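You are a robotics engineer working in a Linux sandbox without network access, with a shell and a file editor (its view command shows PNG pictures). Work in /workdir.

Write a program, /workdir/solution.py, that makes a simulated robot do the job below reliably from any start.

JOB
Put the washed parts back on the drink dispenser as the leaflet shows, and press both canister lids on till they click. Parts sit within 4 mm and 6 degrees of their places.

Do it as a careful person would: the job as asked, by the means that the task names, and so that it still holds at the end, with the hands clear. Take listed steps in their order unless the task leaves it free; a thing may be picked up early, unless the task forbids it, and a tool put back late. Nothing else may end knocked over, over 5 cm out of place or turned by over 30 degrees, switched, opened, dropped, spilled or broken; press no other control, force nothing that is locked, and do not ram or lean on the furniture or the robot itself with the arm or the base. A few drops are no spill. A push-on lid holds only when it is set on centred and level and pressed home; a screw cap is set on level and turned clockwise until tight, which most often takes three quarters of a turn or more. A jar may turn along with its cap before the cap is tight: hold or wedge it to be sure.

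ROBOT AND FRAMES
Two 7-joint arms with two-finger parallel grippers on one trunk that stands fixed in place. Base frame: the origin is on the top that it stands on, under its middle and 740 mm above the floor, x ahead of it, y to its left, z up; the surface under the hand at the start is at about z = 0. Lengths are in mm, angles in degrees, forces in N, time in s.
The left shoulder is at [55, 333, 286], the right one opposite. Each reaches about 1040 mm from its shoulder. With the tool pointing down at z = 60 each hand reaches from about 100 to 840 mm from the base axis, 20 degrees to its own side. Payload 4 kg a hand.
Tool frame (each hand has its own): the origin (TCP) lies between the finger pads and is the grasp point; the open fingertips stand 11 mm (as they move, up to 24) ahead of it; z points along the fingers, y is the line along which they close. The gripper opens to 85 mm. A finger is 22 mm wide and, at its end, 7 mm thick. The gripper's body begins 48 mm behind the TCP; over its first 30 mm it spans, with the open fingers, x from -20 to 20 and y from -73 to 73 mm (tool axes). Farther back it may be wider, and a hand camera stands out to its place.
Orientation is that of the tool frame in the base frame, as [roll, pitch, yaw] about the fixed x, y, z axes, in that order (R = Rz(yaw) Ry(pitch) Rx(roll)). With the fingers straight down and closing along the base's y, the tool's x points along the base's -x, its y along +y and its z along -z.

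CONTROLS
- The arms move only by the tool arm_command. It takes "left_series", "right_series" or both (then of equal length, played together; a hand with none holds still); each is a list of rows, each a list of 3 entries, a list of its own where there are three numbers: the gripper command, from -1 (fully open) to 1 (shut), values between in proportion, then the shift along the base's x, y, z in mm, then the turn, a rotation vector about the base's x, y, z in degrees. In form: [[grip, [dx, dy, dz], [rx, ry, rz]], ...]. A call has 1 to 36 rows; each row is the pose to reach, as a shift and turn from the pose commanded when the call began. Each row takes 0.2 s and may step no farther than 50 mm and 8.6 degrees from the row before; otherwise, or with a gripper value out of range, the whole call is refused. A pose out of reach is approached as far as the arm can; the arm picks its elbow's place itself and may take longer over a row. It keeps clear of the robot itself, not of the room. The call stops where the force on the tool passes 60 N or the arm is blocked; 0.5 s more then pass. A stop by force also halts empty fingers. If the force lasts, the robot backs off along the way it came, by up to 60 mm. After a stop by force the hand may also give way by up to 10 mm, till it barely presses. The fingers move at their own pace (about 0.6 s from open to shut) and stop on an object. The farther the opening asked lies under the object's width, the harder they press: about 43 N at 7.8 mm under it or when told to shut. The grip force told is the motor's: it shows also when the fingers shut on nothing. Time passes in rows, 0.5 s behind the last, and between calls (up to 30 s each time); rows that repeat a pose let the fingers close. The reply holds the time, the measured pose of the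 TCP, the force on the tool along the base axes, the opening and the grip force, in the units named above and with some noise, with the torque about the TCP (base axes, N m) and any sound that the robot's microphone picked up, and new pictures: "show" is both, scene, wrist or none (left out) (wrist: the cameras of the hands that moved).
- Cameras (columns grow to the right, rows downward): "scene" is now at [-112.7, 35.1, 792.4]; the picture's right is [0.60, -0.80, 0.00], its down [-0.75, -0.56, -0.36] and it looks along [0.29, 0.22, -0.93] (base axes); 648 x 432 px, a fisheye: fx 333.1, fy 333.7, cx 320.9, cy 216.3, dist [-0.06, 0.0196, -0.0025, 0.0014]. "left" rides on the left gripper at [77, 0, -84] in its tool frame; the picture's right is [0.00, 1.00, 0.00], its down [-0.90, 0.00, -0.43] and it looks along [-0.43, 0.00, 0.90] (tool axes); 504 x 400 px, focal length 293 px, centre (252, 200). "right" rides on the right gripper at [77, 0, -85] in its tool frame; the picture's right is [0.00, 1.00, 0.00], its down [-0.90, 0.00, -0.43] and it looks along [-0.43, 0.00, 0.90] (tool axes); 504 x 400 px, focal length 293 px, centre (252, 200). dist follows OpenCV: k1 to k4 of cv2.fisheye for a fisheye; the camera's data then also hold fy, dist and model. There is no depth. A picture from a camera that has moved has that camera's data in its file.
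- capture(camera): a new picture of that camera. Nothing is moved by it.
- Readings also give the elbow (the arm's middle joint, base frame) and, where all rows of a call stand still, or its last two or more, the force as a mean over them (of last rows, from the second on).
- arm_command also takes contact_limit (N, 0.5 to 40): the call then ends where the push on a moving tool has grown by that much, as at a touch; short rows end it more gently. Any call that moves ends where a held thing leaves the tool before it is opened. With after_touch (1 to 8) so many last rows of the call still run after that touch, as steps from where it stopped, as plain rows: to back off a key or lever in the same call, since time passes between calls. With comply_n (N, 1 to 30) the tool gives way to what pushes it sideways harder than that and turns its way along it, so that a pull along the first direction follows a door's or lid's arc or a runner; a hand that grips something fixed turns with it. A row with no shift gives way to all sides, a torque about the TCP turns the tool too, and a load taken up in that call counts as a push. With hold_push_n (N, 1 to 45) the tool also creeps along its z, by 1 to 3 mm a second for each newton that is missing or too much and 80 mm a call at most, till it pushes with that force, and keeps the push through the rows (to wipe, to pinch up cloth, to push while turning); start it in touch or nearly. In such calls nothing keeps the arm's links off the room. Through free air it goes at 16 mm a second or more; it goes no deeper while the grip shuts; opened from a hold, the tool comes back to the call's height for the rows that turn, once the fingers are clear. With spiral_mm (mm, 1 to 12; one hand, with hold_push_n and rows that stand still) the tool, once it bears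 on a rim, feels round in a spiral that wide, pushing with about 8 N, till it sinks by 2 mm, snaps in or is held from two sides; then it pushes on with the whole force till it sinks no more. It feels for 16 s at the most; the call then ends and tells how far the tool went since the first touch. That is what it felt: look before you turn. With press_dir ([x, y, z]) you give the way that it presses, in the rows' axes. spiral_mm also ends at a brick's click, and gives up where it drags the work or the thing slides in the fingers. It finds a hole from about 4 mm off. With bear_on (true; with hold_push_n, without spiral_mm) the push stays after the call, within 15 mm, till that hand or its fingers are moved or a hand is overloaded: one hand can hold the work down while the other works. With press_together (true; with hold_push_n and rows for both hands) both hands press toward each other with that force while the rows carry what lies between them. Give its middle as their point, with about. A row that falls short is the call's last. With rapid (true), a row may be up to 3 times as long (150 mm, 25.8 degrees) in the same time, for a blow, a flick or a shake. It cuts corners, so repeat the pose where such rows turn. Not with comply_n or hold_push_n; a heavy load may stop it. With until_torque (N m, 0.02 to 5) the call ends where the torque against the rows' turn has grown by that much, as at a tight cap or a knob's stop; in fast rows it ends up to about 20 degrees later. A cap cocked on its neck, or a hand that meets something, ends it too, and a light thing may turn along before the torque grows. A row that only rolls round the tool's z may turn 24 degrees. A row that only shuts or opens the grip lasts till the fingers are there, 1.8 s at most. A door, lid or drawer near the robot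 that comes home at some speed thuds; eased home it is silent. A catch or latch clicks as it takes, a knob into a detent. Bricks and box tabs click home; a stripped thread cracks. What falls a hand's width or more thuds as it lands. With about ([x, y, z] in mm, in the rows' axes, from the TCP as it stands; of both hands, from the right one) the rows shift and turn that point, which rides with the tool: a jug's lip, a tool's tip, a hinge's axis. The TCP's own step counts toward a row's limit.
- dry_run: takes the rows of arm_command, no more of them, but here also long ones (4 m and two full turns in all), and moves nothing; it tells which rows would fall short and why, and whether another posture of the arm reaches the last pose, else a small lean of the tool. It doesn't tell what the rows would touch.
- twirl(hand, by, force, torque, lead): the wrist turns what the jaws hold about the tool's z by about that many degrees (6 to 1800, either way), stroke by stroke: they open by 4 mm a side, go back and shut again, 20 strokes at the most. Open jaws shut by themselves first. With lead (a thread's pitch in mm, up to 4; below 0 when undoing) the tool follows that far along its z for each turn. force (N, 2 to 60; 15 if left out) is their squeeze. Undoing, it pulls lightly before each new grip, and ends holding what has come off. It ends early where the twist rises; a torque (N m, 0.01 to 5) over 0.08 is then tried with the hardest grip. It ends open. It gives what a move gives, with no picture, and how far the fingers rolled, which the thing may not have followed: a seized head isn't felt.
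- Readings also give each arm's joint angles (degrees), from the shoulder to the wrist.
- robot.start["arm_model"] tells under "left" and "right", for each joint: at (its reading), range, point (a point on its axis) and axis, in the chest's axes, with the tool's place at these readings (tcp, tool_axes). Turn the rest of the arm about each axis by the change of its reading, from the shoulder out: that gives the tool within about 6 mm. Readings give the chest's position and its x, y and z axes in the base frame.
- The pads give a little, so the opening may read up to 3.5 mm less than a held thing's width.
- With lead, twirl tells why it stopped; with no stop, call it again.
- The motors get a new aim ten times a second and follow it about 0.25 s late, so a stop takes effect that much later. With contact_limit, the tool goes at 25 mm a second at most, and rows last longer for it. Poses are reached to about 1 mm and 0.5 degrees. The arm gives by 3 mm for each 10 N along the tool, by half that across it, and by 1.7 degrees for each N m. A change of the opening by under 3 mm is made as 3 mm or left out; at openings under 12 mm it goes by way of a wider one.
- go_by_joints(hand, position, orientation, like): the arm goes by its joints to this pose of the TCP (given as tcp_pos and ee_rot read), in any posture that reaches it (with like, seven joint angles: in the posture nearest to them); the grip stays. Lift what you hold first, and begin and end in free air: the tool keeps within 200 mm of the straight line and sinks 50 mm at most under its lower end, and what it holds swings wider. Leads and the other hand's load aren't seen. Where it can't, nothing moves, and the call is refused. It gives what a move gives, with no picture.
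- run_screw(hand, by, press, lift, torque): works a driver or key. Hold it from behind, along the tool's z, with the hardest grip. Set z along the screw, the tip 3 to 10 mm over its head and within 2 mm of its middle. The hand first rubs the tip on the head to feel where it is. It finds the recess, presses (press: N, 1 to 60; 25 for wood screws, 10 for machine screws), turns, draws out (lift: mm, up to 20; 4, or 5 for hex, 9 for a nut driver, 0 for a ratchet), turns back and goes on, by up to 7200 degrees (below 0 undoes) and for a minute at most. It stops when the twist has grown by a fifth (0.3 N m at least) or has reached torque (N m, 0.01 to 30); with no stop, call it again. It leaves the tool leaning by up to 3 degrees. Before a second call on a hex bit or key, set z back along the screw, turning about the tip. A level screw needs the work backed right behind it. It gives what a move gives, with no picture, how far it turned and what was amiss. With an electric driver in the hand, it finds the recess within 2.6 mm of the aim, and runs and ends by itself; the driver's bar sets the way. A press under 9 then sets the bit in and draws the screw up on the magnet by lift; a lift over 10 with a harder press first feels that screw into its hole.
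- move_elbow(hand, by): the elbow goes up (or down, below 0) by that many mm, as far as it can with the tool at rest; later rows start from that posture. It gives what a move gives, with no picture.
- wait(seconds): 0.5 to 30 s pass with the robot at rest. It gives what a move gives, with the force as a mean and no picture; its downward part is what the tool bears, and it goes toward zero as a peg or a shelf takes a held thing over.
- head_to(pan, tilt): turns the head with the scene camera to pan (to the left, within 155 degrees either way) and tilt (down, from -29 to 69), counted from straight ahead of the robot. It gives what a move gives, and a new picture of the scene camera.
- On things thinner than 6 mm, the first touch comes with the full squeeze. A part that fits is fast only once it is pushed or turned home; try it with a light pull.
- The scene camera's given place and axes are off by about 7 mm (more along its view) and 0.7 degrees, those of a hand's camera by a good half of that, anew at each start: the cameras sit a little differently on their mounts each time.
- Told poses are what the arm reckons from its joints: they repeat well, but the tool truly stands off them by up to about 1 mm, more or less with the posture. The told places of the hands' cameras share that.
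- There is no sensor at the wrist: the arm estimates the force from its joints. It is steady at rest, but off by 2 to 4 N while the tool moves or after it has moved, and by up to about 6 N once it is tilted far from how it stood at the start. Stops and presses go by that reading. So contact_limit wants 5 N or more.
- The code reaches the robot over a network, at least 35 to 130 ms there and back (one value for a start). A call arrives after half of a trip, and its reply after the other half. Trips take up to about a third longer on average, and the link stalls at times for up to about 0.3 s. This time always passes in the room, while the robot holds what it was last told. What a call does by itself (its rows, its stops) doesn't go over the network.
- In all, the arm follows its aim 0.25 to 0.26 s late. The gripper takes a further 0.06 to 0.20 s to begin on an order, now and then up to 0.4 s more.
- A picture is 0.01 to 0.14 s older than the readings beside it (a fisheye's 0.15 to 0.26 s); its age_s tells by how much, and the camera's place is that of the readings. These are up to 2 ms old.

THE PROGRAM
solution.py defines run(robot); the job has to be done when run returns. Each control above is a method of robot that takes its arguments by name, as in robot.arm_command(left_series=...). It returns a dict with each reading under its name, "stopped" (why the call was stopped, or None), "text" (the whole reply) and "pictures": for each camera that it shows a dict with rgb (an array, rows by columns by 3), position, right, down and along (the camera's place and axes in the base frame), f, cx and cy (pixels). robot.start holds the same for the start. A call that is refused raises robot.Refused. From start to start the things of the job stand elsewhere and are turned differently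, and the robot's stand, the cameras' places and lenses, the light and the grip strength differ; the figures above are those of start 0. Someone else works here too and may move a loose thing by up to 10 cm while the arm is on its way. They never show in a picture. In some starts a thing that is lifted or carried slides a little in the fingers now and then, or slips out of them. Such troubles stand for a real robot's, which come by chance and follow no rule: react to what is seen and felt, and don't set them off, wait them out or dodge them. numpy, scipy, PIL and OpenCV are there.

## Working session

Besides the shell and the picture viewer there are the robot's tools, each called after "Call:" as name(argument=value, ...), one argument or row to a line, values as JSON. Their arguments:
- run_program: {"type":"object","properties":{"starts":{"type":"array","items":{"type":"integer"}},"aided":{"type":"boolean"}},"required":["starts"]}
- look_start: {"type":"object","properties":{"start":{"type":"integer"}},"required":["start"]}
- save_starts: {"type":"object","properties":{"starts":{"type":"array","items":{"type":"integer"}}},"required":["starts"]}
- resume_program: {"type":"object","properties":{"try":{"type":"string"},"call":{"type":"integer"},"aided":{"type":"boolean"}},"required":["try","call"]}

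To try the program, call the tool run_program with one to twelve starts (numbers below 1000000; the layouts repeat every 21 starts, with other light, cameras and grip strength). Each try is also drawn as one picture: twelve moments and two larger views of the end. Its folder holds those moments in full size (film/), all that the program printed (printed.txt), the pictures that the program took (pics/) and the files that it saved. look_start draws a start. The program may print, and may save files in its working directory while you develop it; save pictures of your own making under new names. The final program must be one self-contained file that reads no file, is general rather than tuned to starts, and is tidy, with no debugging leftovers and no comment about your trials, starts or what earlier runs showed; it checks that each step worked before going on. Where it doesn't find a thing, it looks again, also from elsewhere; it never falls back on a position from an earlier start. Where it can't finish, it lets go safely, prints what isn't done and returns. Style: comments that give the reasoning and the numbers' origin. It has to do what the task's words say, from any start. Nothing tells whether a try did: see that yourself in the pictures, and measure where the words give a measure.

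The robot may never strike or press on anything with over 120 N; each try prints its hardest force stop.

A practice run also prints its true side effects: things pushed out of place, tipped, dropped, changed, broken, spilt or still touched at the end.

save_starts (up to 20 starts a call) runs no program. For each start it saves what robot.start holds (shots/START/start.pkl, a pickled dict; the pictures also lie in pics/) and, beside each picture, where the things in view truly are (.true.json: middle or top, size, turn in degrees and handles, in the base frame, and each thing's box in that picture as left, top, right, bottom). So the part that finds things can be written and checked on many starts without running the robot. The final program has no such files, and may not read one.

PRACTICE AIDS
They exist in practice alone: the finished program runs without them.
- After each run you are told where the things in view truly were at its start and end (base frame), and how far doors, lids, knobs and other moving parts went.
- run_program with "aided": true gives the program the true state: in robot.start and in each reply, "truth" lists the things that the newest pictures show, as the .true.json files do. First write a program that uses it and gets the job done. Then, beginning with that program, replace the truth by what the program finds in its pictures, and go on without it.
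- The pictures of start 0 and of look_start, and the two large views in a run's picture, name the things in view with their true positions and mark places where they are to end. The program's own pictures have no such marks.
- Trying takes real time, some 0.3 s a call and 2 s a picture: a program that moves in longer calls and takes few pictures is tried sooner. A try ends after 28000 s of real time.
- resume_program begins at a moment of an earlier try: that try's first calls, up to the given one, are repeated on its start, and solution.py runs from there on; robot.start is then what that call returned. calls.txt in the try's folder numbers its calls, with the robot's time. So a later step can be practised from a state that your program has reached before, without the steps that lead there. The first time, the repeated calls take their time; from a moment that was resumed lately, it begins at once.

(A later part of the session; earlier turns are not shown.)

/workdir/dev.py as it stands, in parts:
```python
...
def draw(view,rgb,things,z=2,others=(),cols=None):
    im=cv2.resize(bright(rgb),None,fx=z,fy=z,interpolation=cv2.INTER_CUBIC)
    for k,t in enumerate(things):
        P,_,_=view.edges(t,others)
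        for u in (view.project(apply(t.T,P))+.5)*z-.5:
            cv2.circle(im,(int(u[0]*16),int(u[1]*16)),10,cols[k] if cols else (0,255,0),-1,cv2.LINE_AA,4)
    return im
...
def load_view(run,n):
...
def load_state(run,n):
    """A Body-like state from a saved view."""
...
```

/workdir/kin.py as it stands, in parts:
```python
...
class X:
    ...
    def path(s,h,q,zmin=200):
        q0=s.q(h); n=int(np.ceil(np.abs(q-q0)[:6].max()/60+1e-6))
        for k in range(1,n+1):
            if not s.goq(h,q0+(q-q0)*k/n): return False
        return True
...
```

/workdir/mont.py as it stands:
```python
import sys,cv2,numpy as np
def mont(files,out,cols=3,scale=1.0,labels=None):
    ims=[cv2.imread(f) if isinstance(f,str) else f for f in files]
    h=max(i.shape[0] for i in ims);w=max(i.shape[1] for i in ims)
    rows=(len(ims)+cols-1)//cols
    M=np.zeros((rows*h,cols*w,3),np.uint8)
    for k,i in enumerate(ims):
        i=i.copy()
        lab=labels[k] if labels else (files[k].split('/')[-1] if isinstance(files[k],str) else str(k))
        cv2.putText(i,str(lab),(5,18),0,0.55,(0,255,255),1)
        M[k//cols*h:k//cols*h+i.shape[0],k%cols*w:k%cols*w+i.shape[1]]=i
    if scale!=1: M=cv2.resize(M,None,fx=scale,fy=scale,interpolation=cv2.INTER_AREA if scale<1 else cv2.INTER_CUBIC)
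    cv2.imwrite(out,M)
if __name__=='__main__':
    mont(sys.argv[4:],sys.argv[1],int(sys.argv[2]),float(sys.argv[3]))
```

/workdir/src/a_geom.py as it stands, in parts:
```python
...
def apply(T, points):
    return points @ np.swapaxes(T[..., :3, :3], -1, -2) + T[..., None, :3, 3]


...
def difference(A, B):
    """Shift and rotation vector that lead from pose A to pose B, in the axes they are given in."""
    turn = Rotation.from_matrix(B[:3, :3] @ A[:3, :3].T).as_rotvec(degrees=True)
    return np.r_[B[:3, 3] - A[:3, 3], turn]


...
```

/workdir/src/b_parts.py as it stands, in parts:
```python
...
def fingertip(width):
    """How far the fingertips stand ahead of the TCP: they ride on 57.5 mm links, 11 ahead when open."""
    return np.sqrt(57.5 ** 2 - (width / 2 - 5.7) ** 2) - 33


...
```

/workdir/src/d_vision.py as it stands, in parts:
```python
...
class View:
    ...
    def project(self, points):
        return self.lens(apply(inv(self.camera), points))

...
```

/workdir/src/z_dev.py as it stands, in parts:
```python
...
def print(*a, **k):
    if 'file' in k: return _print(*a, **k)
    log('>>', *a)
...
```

View /workdir/v/a.png

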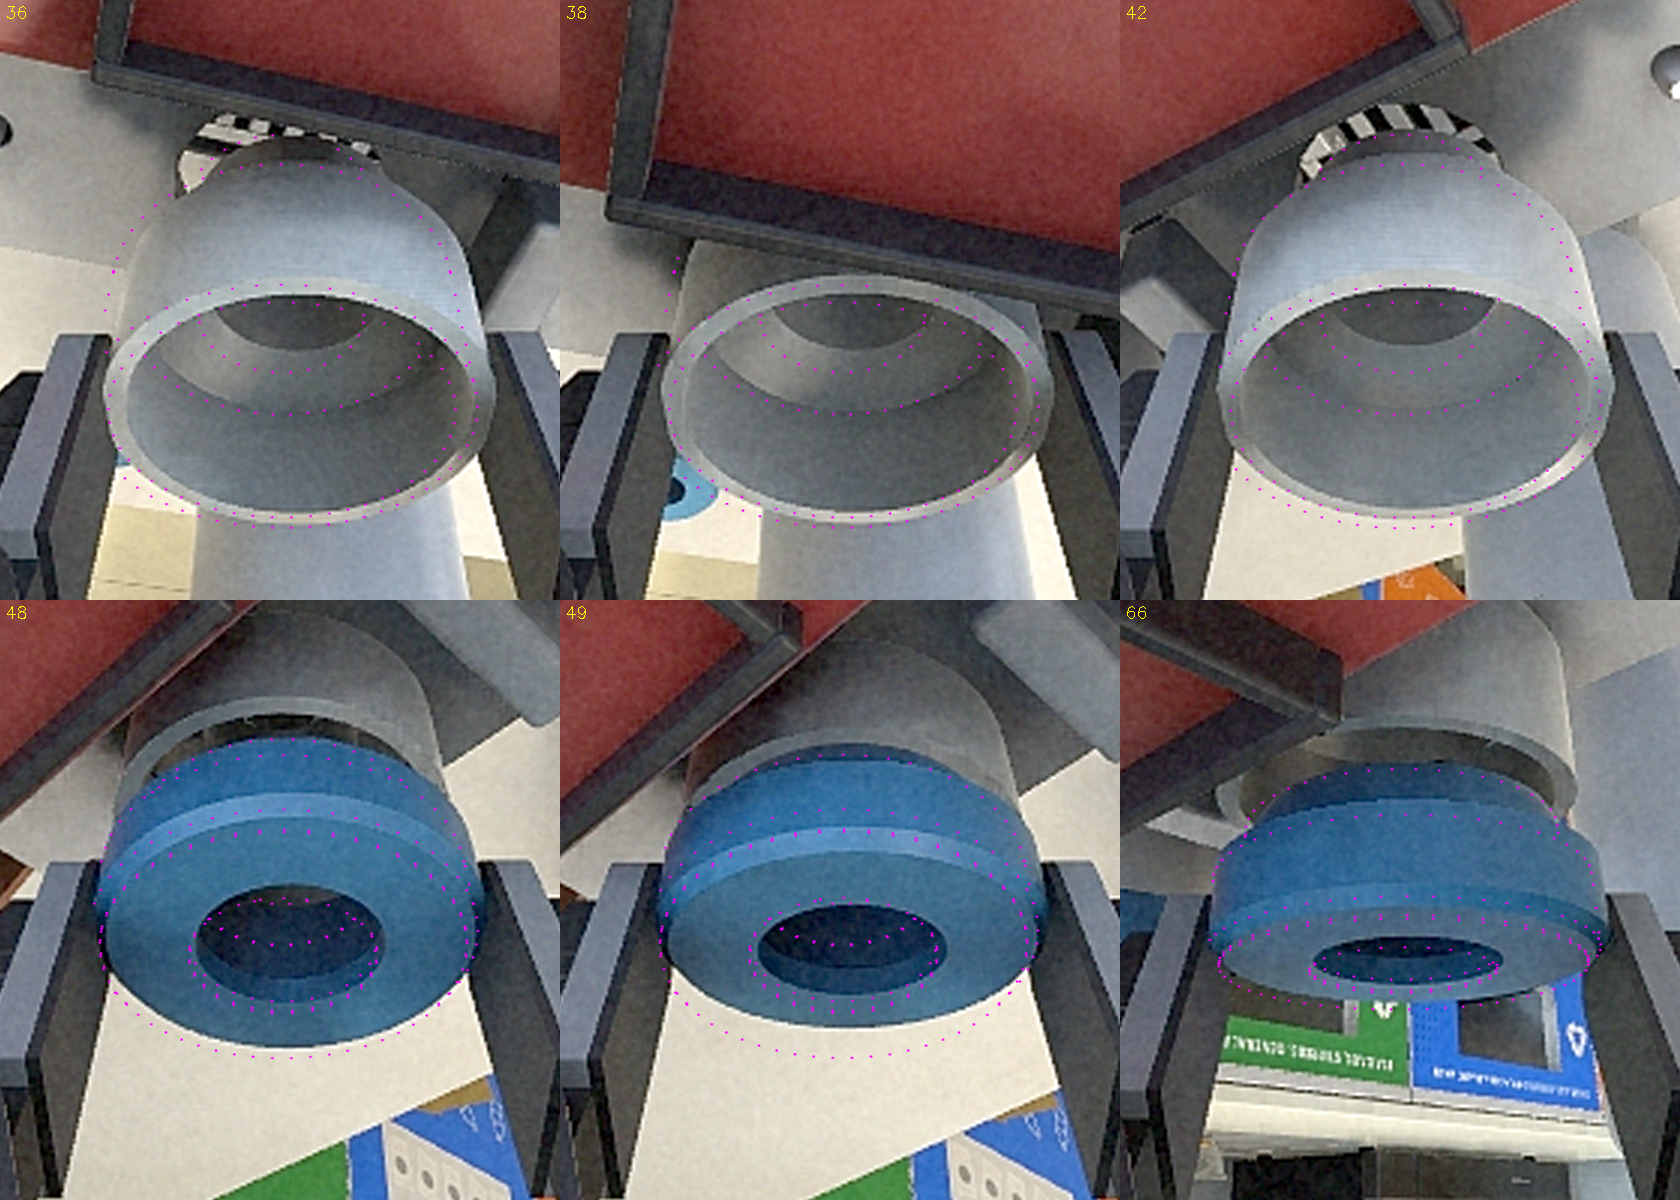

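```bash
cd /workdir; cat > /tmp/pv.py <<'E'
__import__('sys').path.insert(0,'/workdir')
from dev import *
ims=[]; idx=eval(sys.argv[2]); z=4
for n in idx:
    v=load_view(sys.argv[1],n); f=v.fingers[0]; v.fingers=[]; v.balls=np.zeros((0,4))
    a=draw(v,v.rgb,[f],z,[],[(255,0,255)])
    w=v.width
    cs=[(v.project(apply(f.T,np.array([0,s*(w/2+3),fingertip(w)-14])))[0]*z).astype(int) for s in (-1,1)]
    crops=[]
    for c in cs:
        x0=np.clip(c[0]-140,0,a.shape[1]-280); y0=np.clip(c[1]-300,0,a.shape[0]-620); crops.append(a[y0:y0+620,x0:x0+280])
    ims.append(np.hstack(crops))
mont(ims,'v/a.png',int(sys.argv[3]),float(sys.argv[4]),list(idx))
E
python3 /tmp/pv.py 017_start2 "[0,3,36,30,1,14]" 3 1
```

```text
(no output)
```

View /workdir/v/a.png

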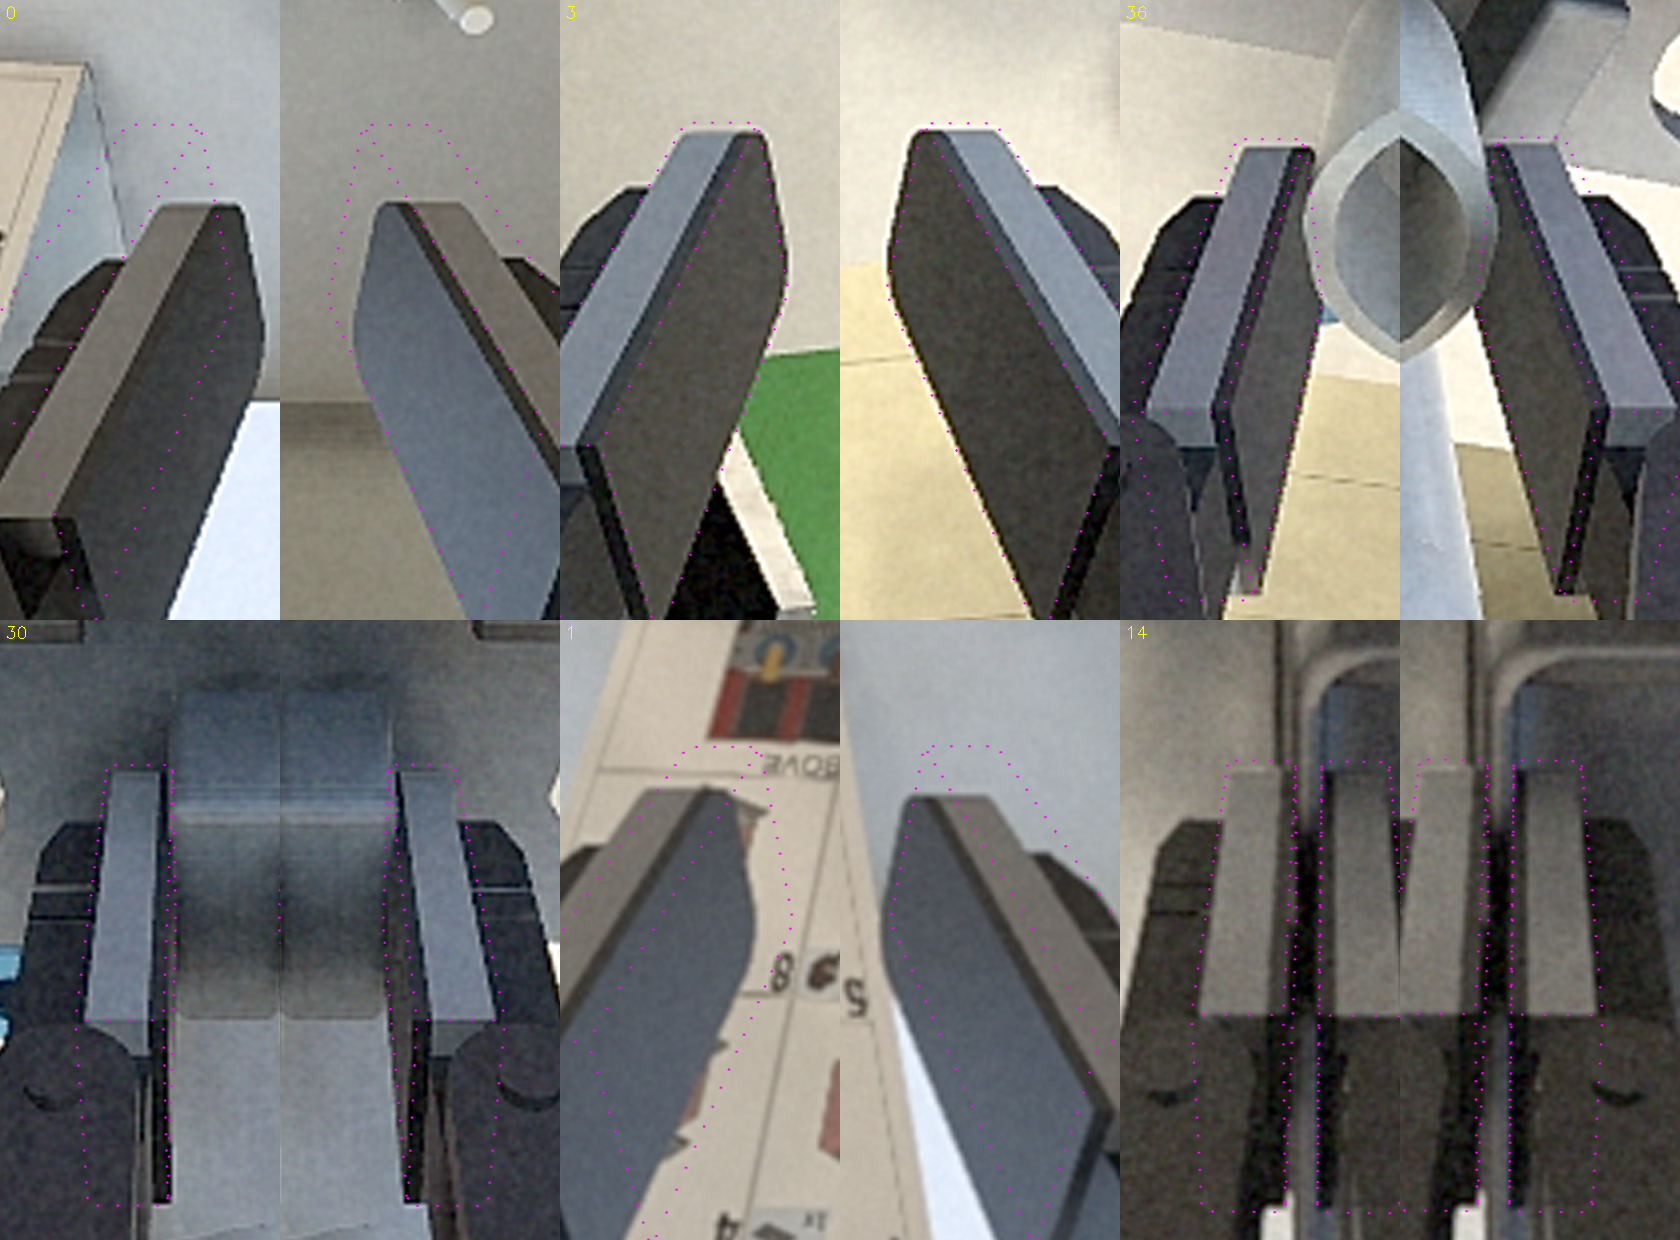

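```bash
cd /workdir; sed -n '/PLAN.*mixing funnel/,$p' runs/017_start2/log.txt | grep -E "^  #|view" | cut -c1-200 | sed 's/  */ /g' | head -30; cat > /tmp/t15.py <<'E'
__import__('sys').path.insert(0,'/workdir')
from dev import *
np.set_printoptions(precision=2)
b=load_state('017_start2',35)
for n in range(28,62):
    v=load_view('017_start2',n); h=b.hands[v.side=='right']
    print(n,difference(v.tool,v.told@inv(h.sight)))
E
python3 /tmp/t15.py; head -5 runs/017_start2/calls.txt | cut -c1-300
```

```text
 #106 360s t=301.9 go_by_joints hand=left position=[424.2 469.7 240. ] orientation=[180. 0. 19.2] like=[-21.2 15.1 0. 101.8 0. 63. 2. ] -> [424. 469.8 239.3] q [-20. 15. 2. 102. 
 #107 362s t=303.4 go_by_joints hand=left position=[408.3 551. 172.3] orientation=[180. 12. 30.] like=[-32.3 30.6 0. 92.8 0.5 68.6 2. ] -> [407.7 551.1 171.4] q [-32. 31. 0. 93. 0.
 #108 364s t=305.4 arm_command left_series=4 rows to -0.65 [0. 0. 0.] [0. 0. 0.] -> [407.8 550.9 171.7] q [-32. 31. 0. 93. 0. 69. 2.] w 69.9 F [-0.9 -0.8 -0.8] 
 #109 364s t=None capture camera=left 
 view 34 left [493.7 601.5 234.6]
 #110 370s t=311.0 arm_command left_series=11 rows to -0.65 [ 1.4 -0.3 -113.4] [ 0.2 0. -0. ] contact_limit=8 -> [409.4 550.7 58.9] q [-31. 41. 1. 99. 0. 52. 2.] w 69.7 F [-1.1 -1.5 
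 #111 372s t=312.8 arm_command left_series=4 rows to 1.00 [0. 0. 0.] [0. 0. 0.] -> [409.5 550.7 59. ] q [-31. 41. 1. 99. 0. 52. 2.] w 54.0 F [-1.2 -1.4 0.2] 
 #112 377s t=315.4 arm_command left_series=10 rows to 1.00 [ -0.3 -0.1 113.3] [-0.2 -0.2 -0. ] -> [409.6 550.3 172.1] q [-32. 31. 1. 93. -0. 68. 2.] w 54.0 F [-0.4 -0.7 -2.6] 
 #113 381s t=317.9 go_by_joints hand=left position=[312.2 426.7 340. ] orientation=[180. -0. 17.7] like=[-21.3 -5.4 0. 105.5 0. 79.9 3.6] -> [311.3 426.1 339.4] q [-26. -5. -4. 106. 
 #114 383s t=319.5 go_by_joints hand=left position=[240.8 395.3 232.3] orientation=[180. 12. 15.] like=[-19. -1. 0. 124. 0.9 68.9 3.6] -> [240.3 395.2 231.5] q [-24. -1. -5. 124. 1.
 #115 384s t=None capture camera=left 
 view 35 left [336.3 421.1 294.9]
 #116 388s t=322.1 arm_command left_series=4 rows to 1.00 [ 1.5 -2.2 -34.8] [ 0. 0.3 -0.1] contact_limit=8 -> [242.5 393. 197.8] q [-23. 3. -5. 128. 1. 61. 2.] w 54.0 F [-0.9 -1.2 0.6] 
 #117 388s t=None capture camera=left 
 view 36 left [339. 419.2 260.3]
 #118 390s t=323.4 arm_command left_series=2 rows to 1.00 [-0.6 0.1 -1.1] [ 0.2 -0.1 -0.1] contact_limit=8 -> [242. 393.3 196.4] q [-23. 3. -5. 128. 1. 61. 2.] w 54.0 F [-1. -0.3 0.7] 
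 #119 391s t=None capture camera=left 
 view 37 left [338.3 420.1 258.8]
 #120 396s t=326.6 arm_command left_series=10 rows to 1.00 [ 0.3 0.2 -27.6] [ 0.3 -0.1 -0.1] contact_limit=8 -> [241.6 393.3 171.8] q [-23. 6. -5. 131. 2. 55. 2.] w 54.0 F [-0.2 -0.7 0.9]
 #121 397s t=None capture camera=left 
 view 38 left [337.9 418.6 234.6]
 #122 399s t=328.5 arm_command left_series=4 rows to -0.41 [0. 0. 0.] [0. 0. 0.] -> [241.7 393.3 171.8] q [-23. 6. -5. 131. 2. 55. 2.] w 59.9 F [-0.1 -0.9 0.8] 
 #123 401s t=330.3 arm_command left_series=6 rows to -0.41 [ 0.1 -0.4 61. ] [0. 0. 0.] -> [241.8 392.4 232.6] q [-23. -1. -5. 124. 1. 69. 3.] w 59.9 F [-0.9 0.8 -1.1] 
 #124 402s t=None capture camera=left 
 view 39 left [338.2 417.8 295.5]
 #125 405s t=333.6 go_by_joints hand=left position=[325.9 545.1 297.4] orientation=[179.4 11.5 23.7] like=[-40. 14.2 -3.4 93.1 2.8 84.1 12.3] -> [325.8 545. 297.1] q [-38. 14. -1. 93. 
 #126 407s t=335.8 go_by_joints hand=left position=[301.3 724. 341.2] orientation=[179.5 11.5 34. ] like=[-57.1 29.3 -1.7 62.3 4.6 99.3 21.8] -> [300.7 724.6 340.4] q [-57. 29. -2. 62. 
 #127 409s t=338.1 go_by_joints hand=left position=[179.7 860.5 360.7] orientation=[-180. 12. 45.] like=[-74.1 44.4 0. 31.5 6.4 114.5 31.3] -> [179.8 860.8 360.3] q [-74. 44. 1. 31. 
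 #128 410s t=339.7 arm_command left_series=4 rows to -0.65 [0. 0. 0.] [0. 0. 0.] -> [179.4 860.4 360.2] q [-74. 44. 1. 32. 6. 114. 32.] w 69.9 F [-0.3 -1.7 0.5] 
 #129 411s t=None capture camera=left 
28 [ 2.07 -2.19  0.02 -0.04  0.1   0.02]
29 [ 1.81 -1.92  0.01 -0.08  0.11  0.03]
30 [ 1.95 -1.8   0.05 -0.06  0.11 -0.06]
31 [ 1.56 -1.87 -0.46 -0.09  0.22  0.01]
32 [ 1.7  -2.16 -0.19 -0.1   0.15 -0.  ]
33 [ 1.75 -1.85  0.03 -0.08  0.25  0.01]
34 [ 2.18 -1.03  0.26 -0.1   0.15 -0.03]
35 [ 2.03 -1.83  0.17 -0.06  0.17 -0.03]
36 [ 2.05 -1.87  0.13 -0.1   0.13 -0.04]
37 [ 1.88 -1.26 -0.01 -0.11  0.1  -0.05]
38 [ 1.9  -1.57 -0.07 -0.07  0.13 -0.05]
39 [ 2.03 -1.4  -0.04 -0.09  0.18  0.  ]
40 [ 1.81 -1.43 -0.08 -0.17  0.11 -0.03]
41 [ 1.19 -2.19 -0.23 -0.11  0.17  0.07]
42 [ 1.25 -2.39 -0.15 -0.04  0.18 -0.02]
43 [ 1.07 -2.2  -0.28 -0.04  0.09  0.02]
44 [ 1.2  -1.95  0.06 -0.05  0.13  0.04]
45 [ 1.15 -2.4   0.53  0.03  0.18  0.03]
46 [ 2.18 -0.01  0.11 -0.06  0.07  0.02]
47 [ 0.96 -2.25 -0.3  -0.    0.17 -0.07]
48 [ 1.17 -2.45 -0.12 -0.    0.1   0.02]
49 [ 0.91 -2.54 -0.04 -0.04  0.18 -0.03]
50 [ 0.92 -2.02 -0.11 -0.04  0.2   0.  ]
51 [ 0.99 -2.35 -0.13 -0.06  0.16  0.05]
52 [ 1.1  -2.16 -0.1   0.    0.17 -0.02]
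53 [ 1.16 -1.88  0.06 -0.06  0.23  0.01]
54 [ 0.89 -2.36 -0.39 -0.02  0.15 -0.07]
55 [ 0.63 -2.34 -0.09  0.04  0.16  0.01]
56 [ 0.99 -2.38 -0.1  -0.01  0.19  0.01]
57 [ 0.79 -2.09 -0.53 -0.03  0.24  0.05]
58 [ 0.48 -1.75 -0.24  0.    0.17 -0.11]
59 [ 0.7  -2.26 -0.21 -0.    0.13 -0.03]
60 [ 0.8  -2.27 -0.22 -0.    0.12 -0.02]
61 [ 0.86 -2.16  0.05 -0.07  0.14  0.01]
1 24.3 s go_by_joints
2 30.7 s go_by_joints
3 30.8 s capture
4 39.2 s go_by_joints
5 41.1 s go_by_joints
```

```bash
cd /workdir; cat > /tmp/t15.py <<'E'
__import__('sys').path.insert(0,'/workdir')
from dev import *
np.set_printoptions(precision=2)
for run in ('017_start2','017_start12'):
  for side in ('left','right'):
    for n in list(range(0,24))+[30,40,50,60]:
        v=load_view(run,n)
        if v.side==side:
            S=inv(v.tool)@v.told; print(run,side,n,S[:3,3],Rotation.from_matrix(S[:3,:3]).as_euler('xyz',degrees=True),v.q.round())
E
python3 /tmp/t15.py | cut -c1-160
```

```text
017_start2 left 0 [ 75.8  -0.9 -84.5] [-25.43  -0.04  90.02] [ -11.    2.   18.   92.   -1.   86. -151.]
017_start2 left 3 [ 77.91   0.58 -84.5 ] [-25.59   0.05  90.  ] [-63.  12.   0.  92.   0.  76.  72.]
017_start2 left 4 [ 77.9    0.11 -84.47] [-25.55   0.05  89.62] [ 61.  12.  -3.  92.   1.  77. -72.]
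017_start2 left 6 [ 76.2   -0.98 -84.37] [-25.51  -0.18  89.99] [ -39.   12.    3.   92.   -1.   76. -143.]
017_start2 left 7 [ 75.7   -0.67 -84.73] [-25.37  -0.04  90.06] [-102.   11.    4.   92.   -1.   76.  -71.]
017_start2 left 9 [ 76.16  -0.74 -84.47] [-25.38  -0.05  90.02] [ -41.   30.    2.   66.   -1.   85. -143.]
017_start2 left 30 [ 77.85   0.94 -84.8 ] [-25.54  -0.    90.09] [ -2.   3.   4. 132.   1.  57.   5.]
017_start2 left 40 [ 76.37   1.39 -84.22] [-25.63  -0.01  90.06] [-74.  44.   1.  32.   6. 114.  32.]
017_start2 left 50 [ 77.75   0.27 -84.87] [-25.59   0.08  90.07] [ -4.   5.  -4. 124.  12.  70.  24.]
017_start2 left 60 [ 77.99   0.11 -85.08] [-25.51   0.02  90.07] [  3.   7.  -3. 128.  17.  65.  28.]
017_start2 right 1 [ 76.35  -0.35 -85.33] [-25.36  -0.07  90.04] [ 67.  28.  32.  53. -15. 102. 138.]
017_start2 right 5 [ 76.46  -0.77 -85.  ] [-25.33  -0.01  90.03] [ 40.  30.  -3.  52.   2.  98. 143.]
017_start2 right 8 [ 77.2    0.51 -84.97] [-25.59   0.01  90.06] [ 64.  11.   1.  92.  -0.  76. -72.]
017_start2 right 10 [ 76.91   0.62 -85.1 ] [-25.64   0.06  90.11] [ 82.  12.  -2.  92.   1.  76. -73.]
017_start2 right 11 [ 77.06   0.28 -85.14] [-25.52   0.08  89.99] [  62.   18.    0.  121.   17.   43. -106.]
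017_start2 right 12 [ 76.53   0.6  -85.05] [-25.52  -0.16  90.09] [80. 62. -5. 14.  3. 91.  8.]
017_start2 right 13 [ 76.51   0.25 -85.46] [-25.49  -0.06  90.01] [80. 60. -1. 34. -1. 74. 10.]
017_start2 right 14 [ 76.45   0.5  -85.24] [-25.54  -0.08  90.08] [81. 64. -0. 26. -1. 81.  9.]
017_start2 right 15 [ 76.22   0.2  -85.51] [-25.49  -0.09  90.05] [81. 68. -0. 37. -1. 66.  9.]
017_start2 right 16 [ 76.44   0.5  -85.38] [-25.55  -0.08  90.02] [81. 68. -1. 36. -1. 67.  9.]
017_start2 right 17 [ 76.46   0.41 -85.24] [-25.51  -0.06  90.06] [81. 68. -0. 38. -1. 64.  9.]
017_start2 right 18 [ 76.36   0.12 -85.04] [-25.56  -0.09  90.06] [81. 71. -0.  1. -1. 98.  8.]
017_start2 right 19 [ 76.22   0.21 -85.37] [-25.48  -0.06  90.04] [73. 33. -2. 93.  1. 54. 31.]
017_start2 right 20 [ 76.47   0.14 -84.97] [-25.5   -0.06  90.06] [73. 33. -2. 93.  1. 54. 31.]
017_start2 right 21 [ 76.23   0.55 -84.97] [-25.48  -0.08  90.02] [82. 30.  1. 98. -1. 52. 25.]
017_start2 right 22 [ 76.4   -0.55 -85.3 ] [-25.44  -0.06  90.07] [ 75.  62.  -4.  16.   3. 101. 103.]
017_start2 right 23 [ 76.7   -0.64 -85.4 ] [-25.44  -0.01  89.98] [ 77.  68.  -2.  34.   2.  78. 102.]
017_start12 left 0 [ 77.3   1.  -84.4] [-25.42  -0.02  90.04] [-66.   4.  27.  80.  -2.  96. -88.]
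017_start12 left 3 [ 76.81   1.28 -84.43] [-25.46   0.01  90.06] [ -61.   29.    4.   66.   -2.   85. -143.]
017_start12 left 5 [ 77.14   0.98 -84.53] [-25.43   0.03  89.98] [ -42.   30.   -1.   52.    0.   98. -144.]
017_start12 left 7 [ 76.87   1.15 -84.57] [-25.41   0.    89.99] [-103.   30.    5.   66.   -2.   85.  -70.]
017_start12 left 9 [ 75.56   0.13 -84.63] [-25.48   0.02  90.09] [-64.  29.  -1.  66.   0.  85. 144.]
017_start12 left 10 [ 77.59   0.86 -84.63] [-25.45   0.01  90.05] [ 39.  12.  -4.  92.   1.  77. 143.]
017_start12 left 11 [ 76.18   0.63 -84.4 ] [-25.44   0.04  90.07] [ 68.  22.  -1. 120.  23.  57.  35.]
017_start12 left 12 [ 76.18   0.65 -83.85] [-25.42   0.05  90.03] [ 66.  22.  -3. 119.  23.  57.  35.]
017_start12 left 13 [ 76.23   1.14 -84.4 ] [-25.41   0.06  90.02] [61. 12. -2. 92.  0. 77. 72.]
017_start12 left 23 [ 76.92  -1.28 -84.54] [-25.59   0.01  90.07] [ 77.  20.  -2. 102.   0.  58. -92.]
017_start12 left 30 [ 77.24   1.24 -84.3 ] [-25.46   0.    90.04] [ -58.   23.  -12.  144.   20.   14. -153.]
017_start12 left 40 [ 77.12   1.   -84.31] [-25.42   0.06  90.02] [ -34.    9.    1.  124.    8.   56. -150.]
017_start12 left 50 [ 77.46   0.9  -84.34] [-25.44   0.08  90.02] [ -31.   44.    2.   68.    5.   79. -149.]
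017_start12 left 60 [ 76.71   1.04 -84.5 ] [-25.46   0.08  90.1 ] [ -49.    5.    3.  125.   -1.   50. -158.]
017_start12 right 1 [ 76.9   0.5 -85.1] [-25.43   0.05  90.1 ] [ 47.  37.   2.  50.  -1.  92. 134.]
017_start12 right 4 [ 76.96   0.6  -85.33] [-25.38  -0.03  90.03] [84. 29. -1. 66.  0. 85. 72.]
017_start12 right 6 [ 77.15   0.09 -84.7 ] [-25.52  -0.03  90.04] [63. 30.  1. 51. -0. 99. 72.]
017_start12 right 8 [ 76.95  -0.68 -85.1 ] [-25.55   0.01  90.05] [ 84.  30.  -0.  66.   0.  85. -72.]
017_start12 right 14 [ 76.95  -0.09 -85.27] [-25.55  -0.08  90.05] [ 72.  44.  -1.  75.  -5.  84. -12.]
017_start12 right 15 [ 75.82   0.38 -85.49] [-25.57   0.01  90.08] [  85.   66.   24.   16.  -27.   75. -168.]
017_start12 right 16 [ 76.02  -0.12 -85.04] [-25.46   0.03  90.08] [  85.   67.   24.   17.  -27.   74. -168.]
017_start12 right 17 [ 75.93  -0.1  -84.77] [-25.57  -0.    90.03] [  84.   70.   23.   17.  -27.   71. -166.]
017_start12 right 18 [ 76.33  -0.17 -84.16] [-25.43   0.04  90.1 ] [  83.   71.   23.   14.  -27.   73. -167.]
017_start12 right 19 [ 76.17   0.13 -84.75] [-25.53   0.01  90.11] [  86.   73.   21.   31.  -28.   55. -162.]
017_start12 right 20 [ 76.26   0.33 -84.79] [-25.53  -0.01  90.09] [  86.   72.   21.   32.  -28.   54. -161.]
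017_start12 right 21 [ 76.08  -0.05 -84.86] [-25.44   0.08  90.09] [  85.   74.   21.   30.  -28.   54. -162.]
017_start12 right 22 [ 75.98   0.23 -84.9 ] [-25.48   0.05  90.02] [  84.   70.   22.   13.  -26.   75. -169.]
```

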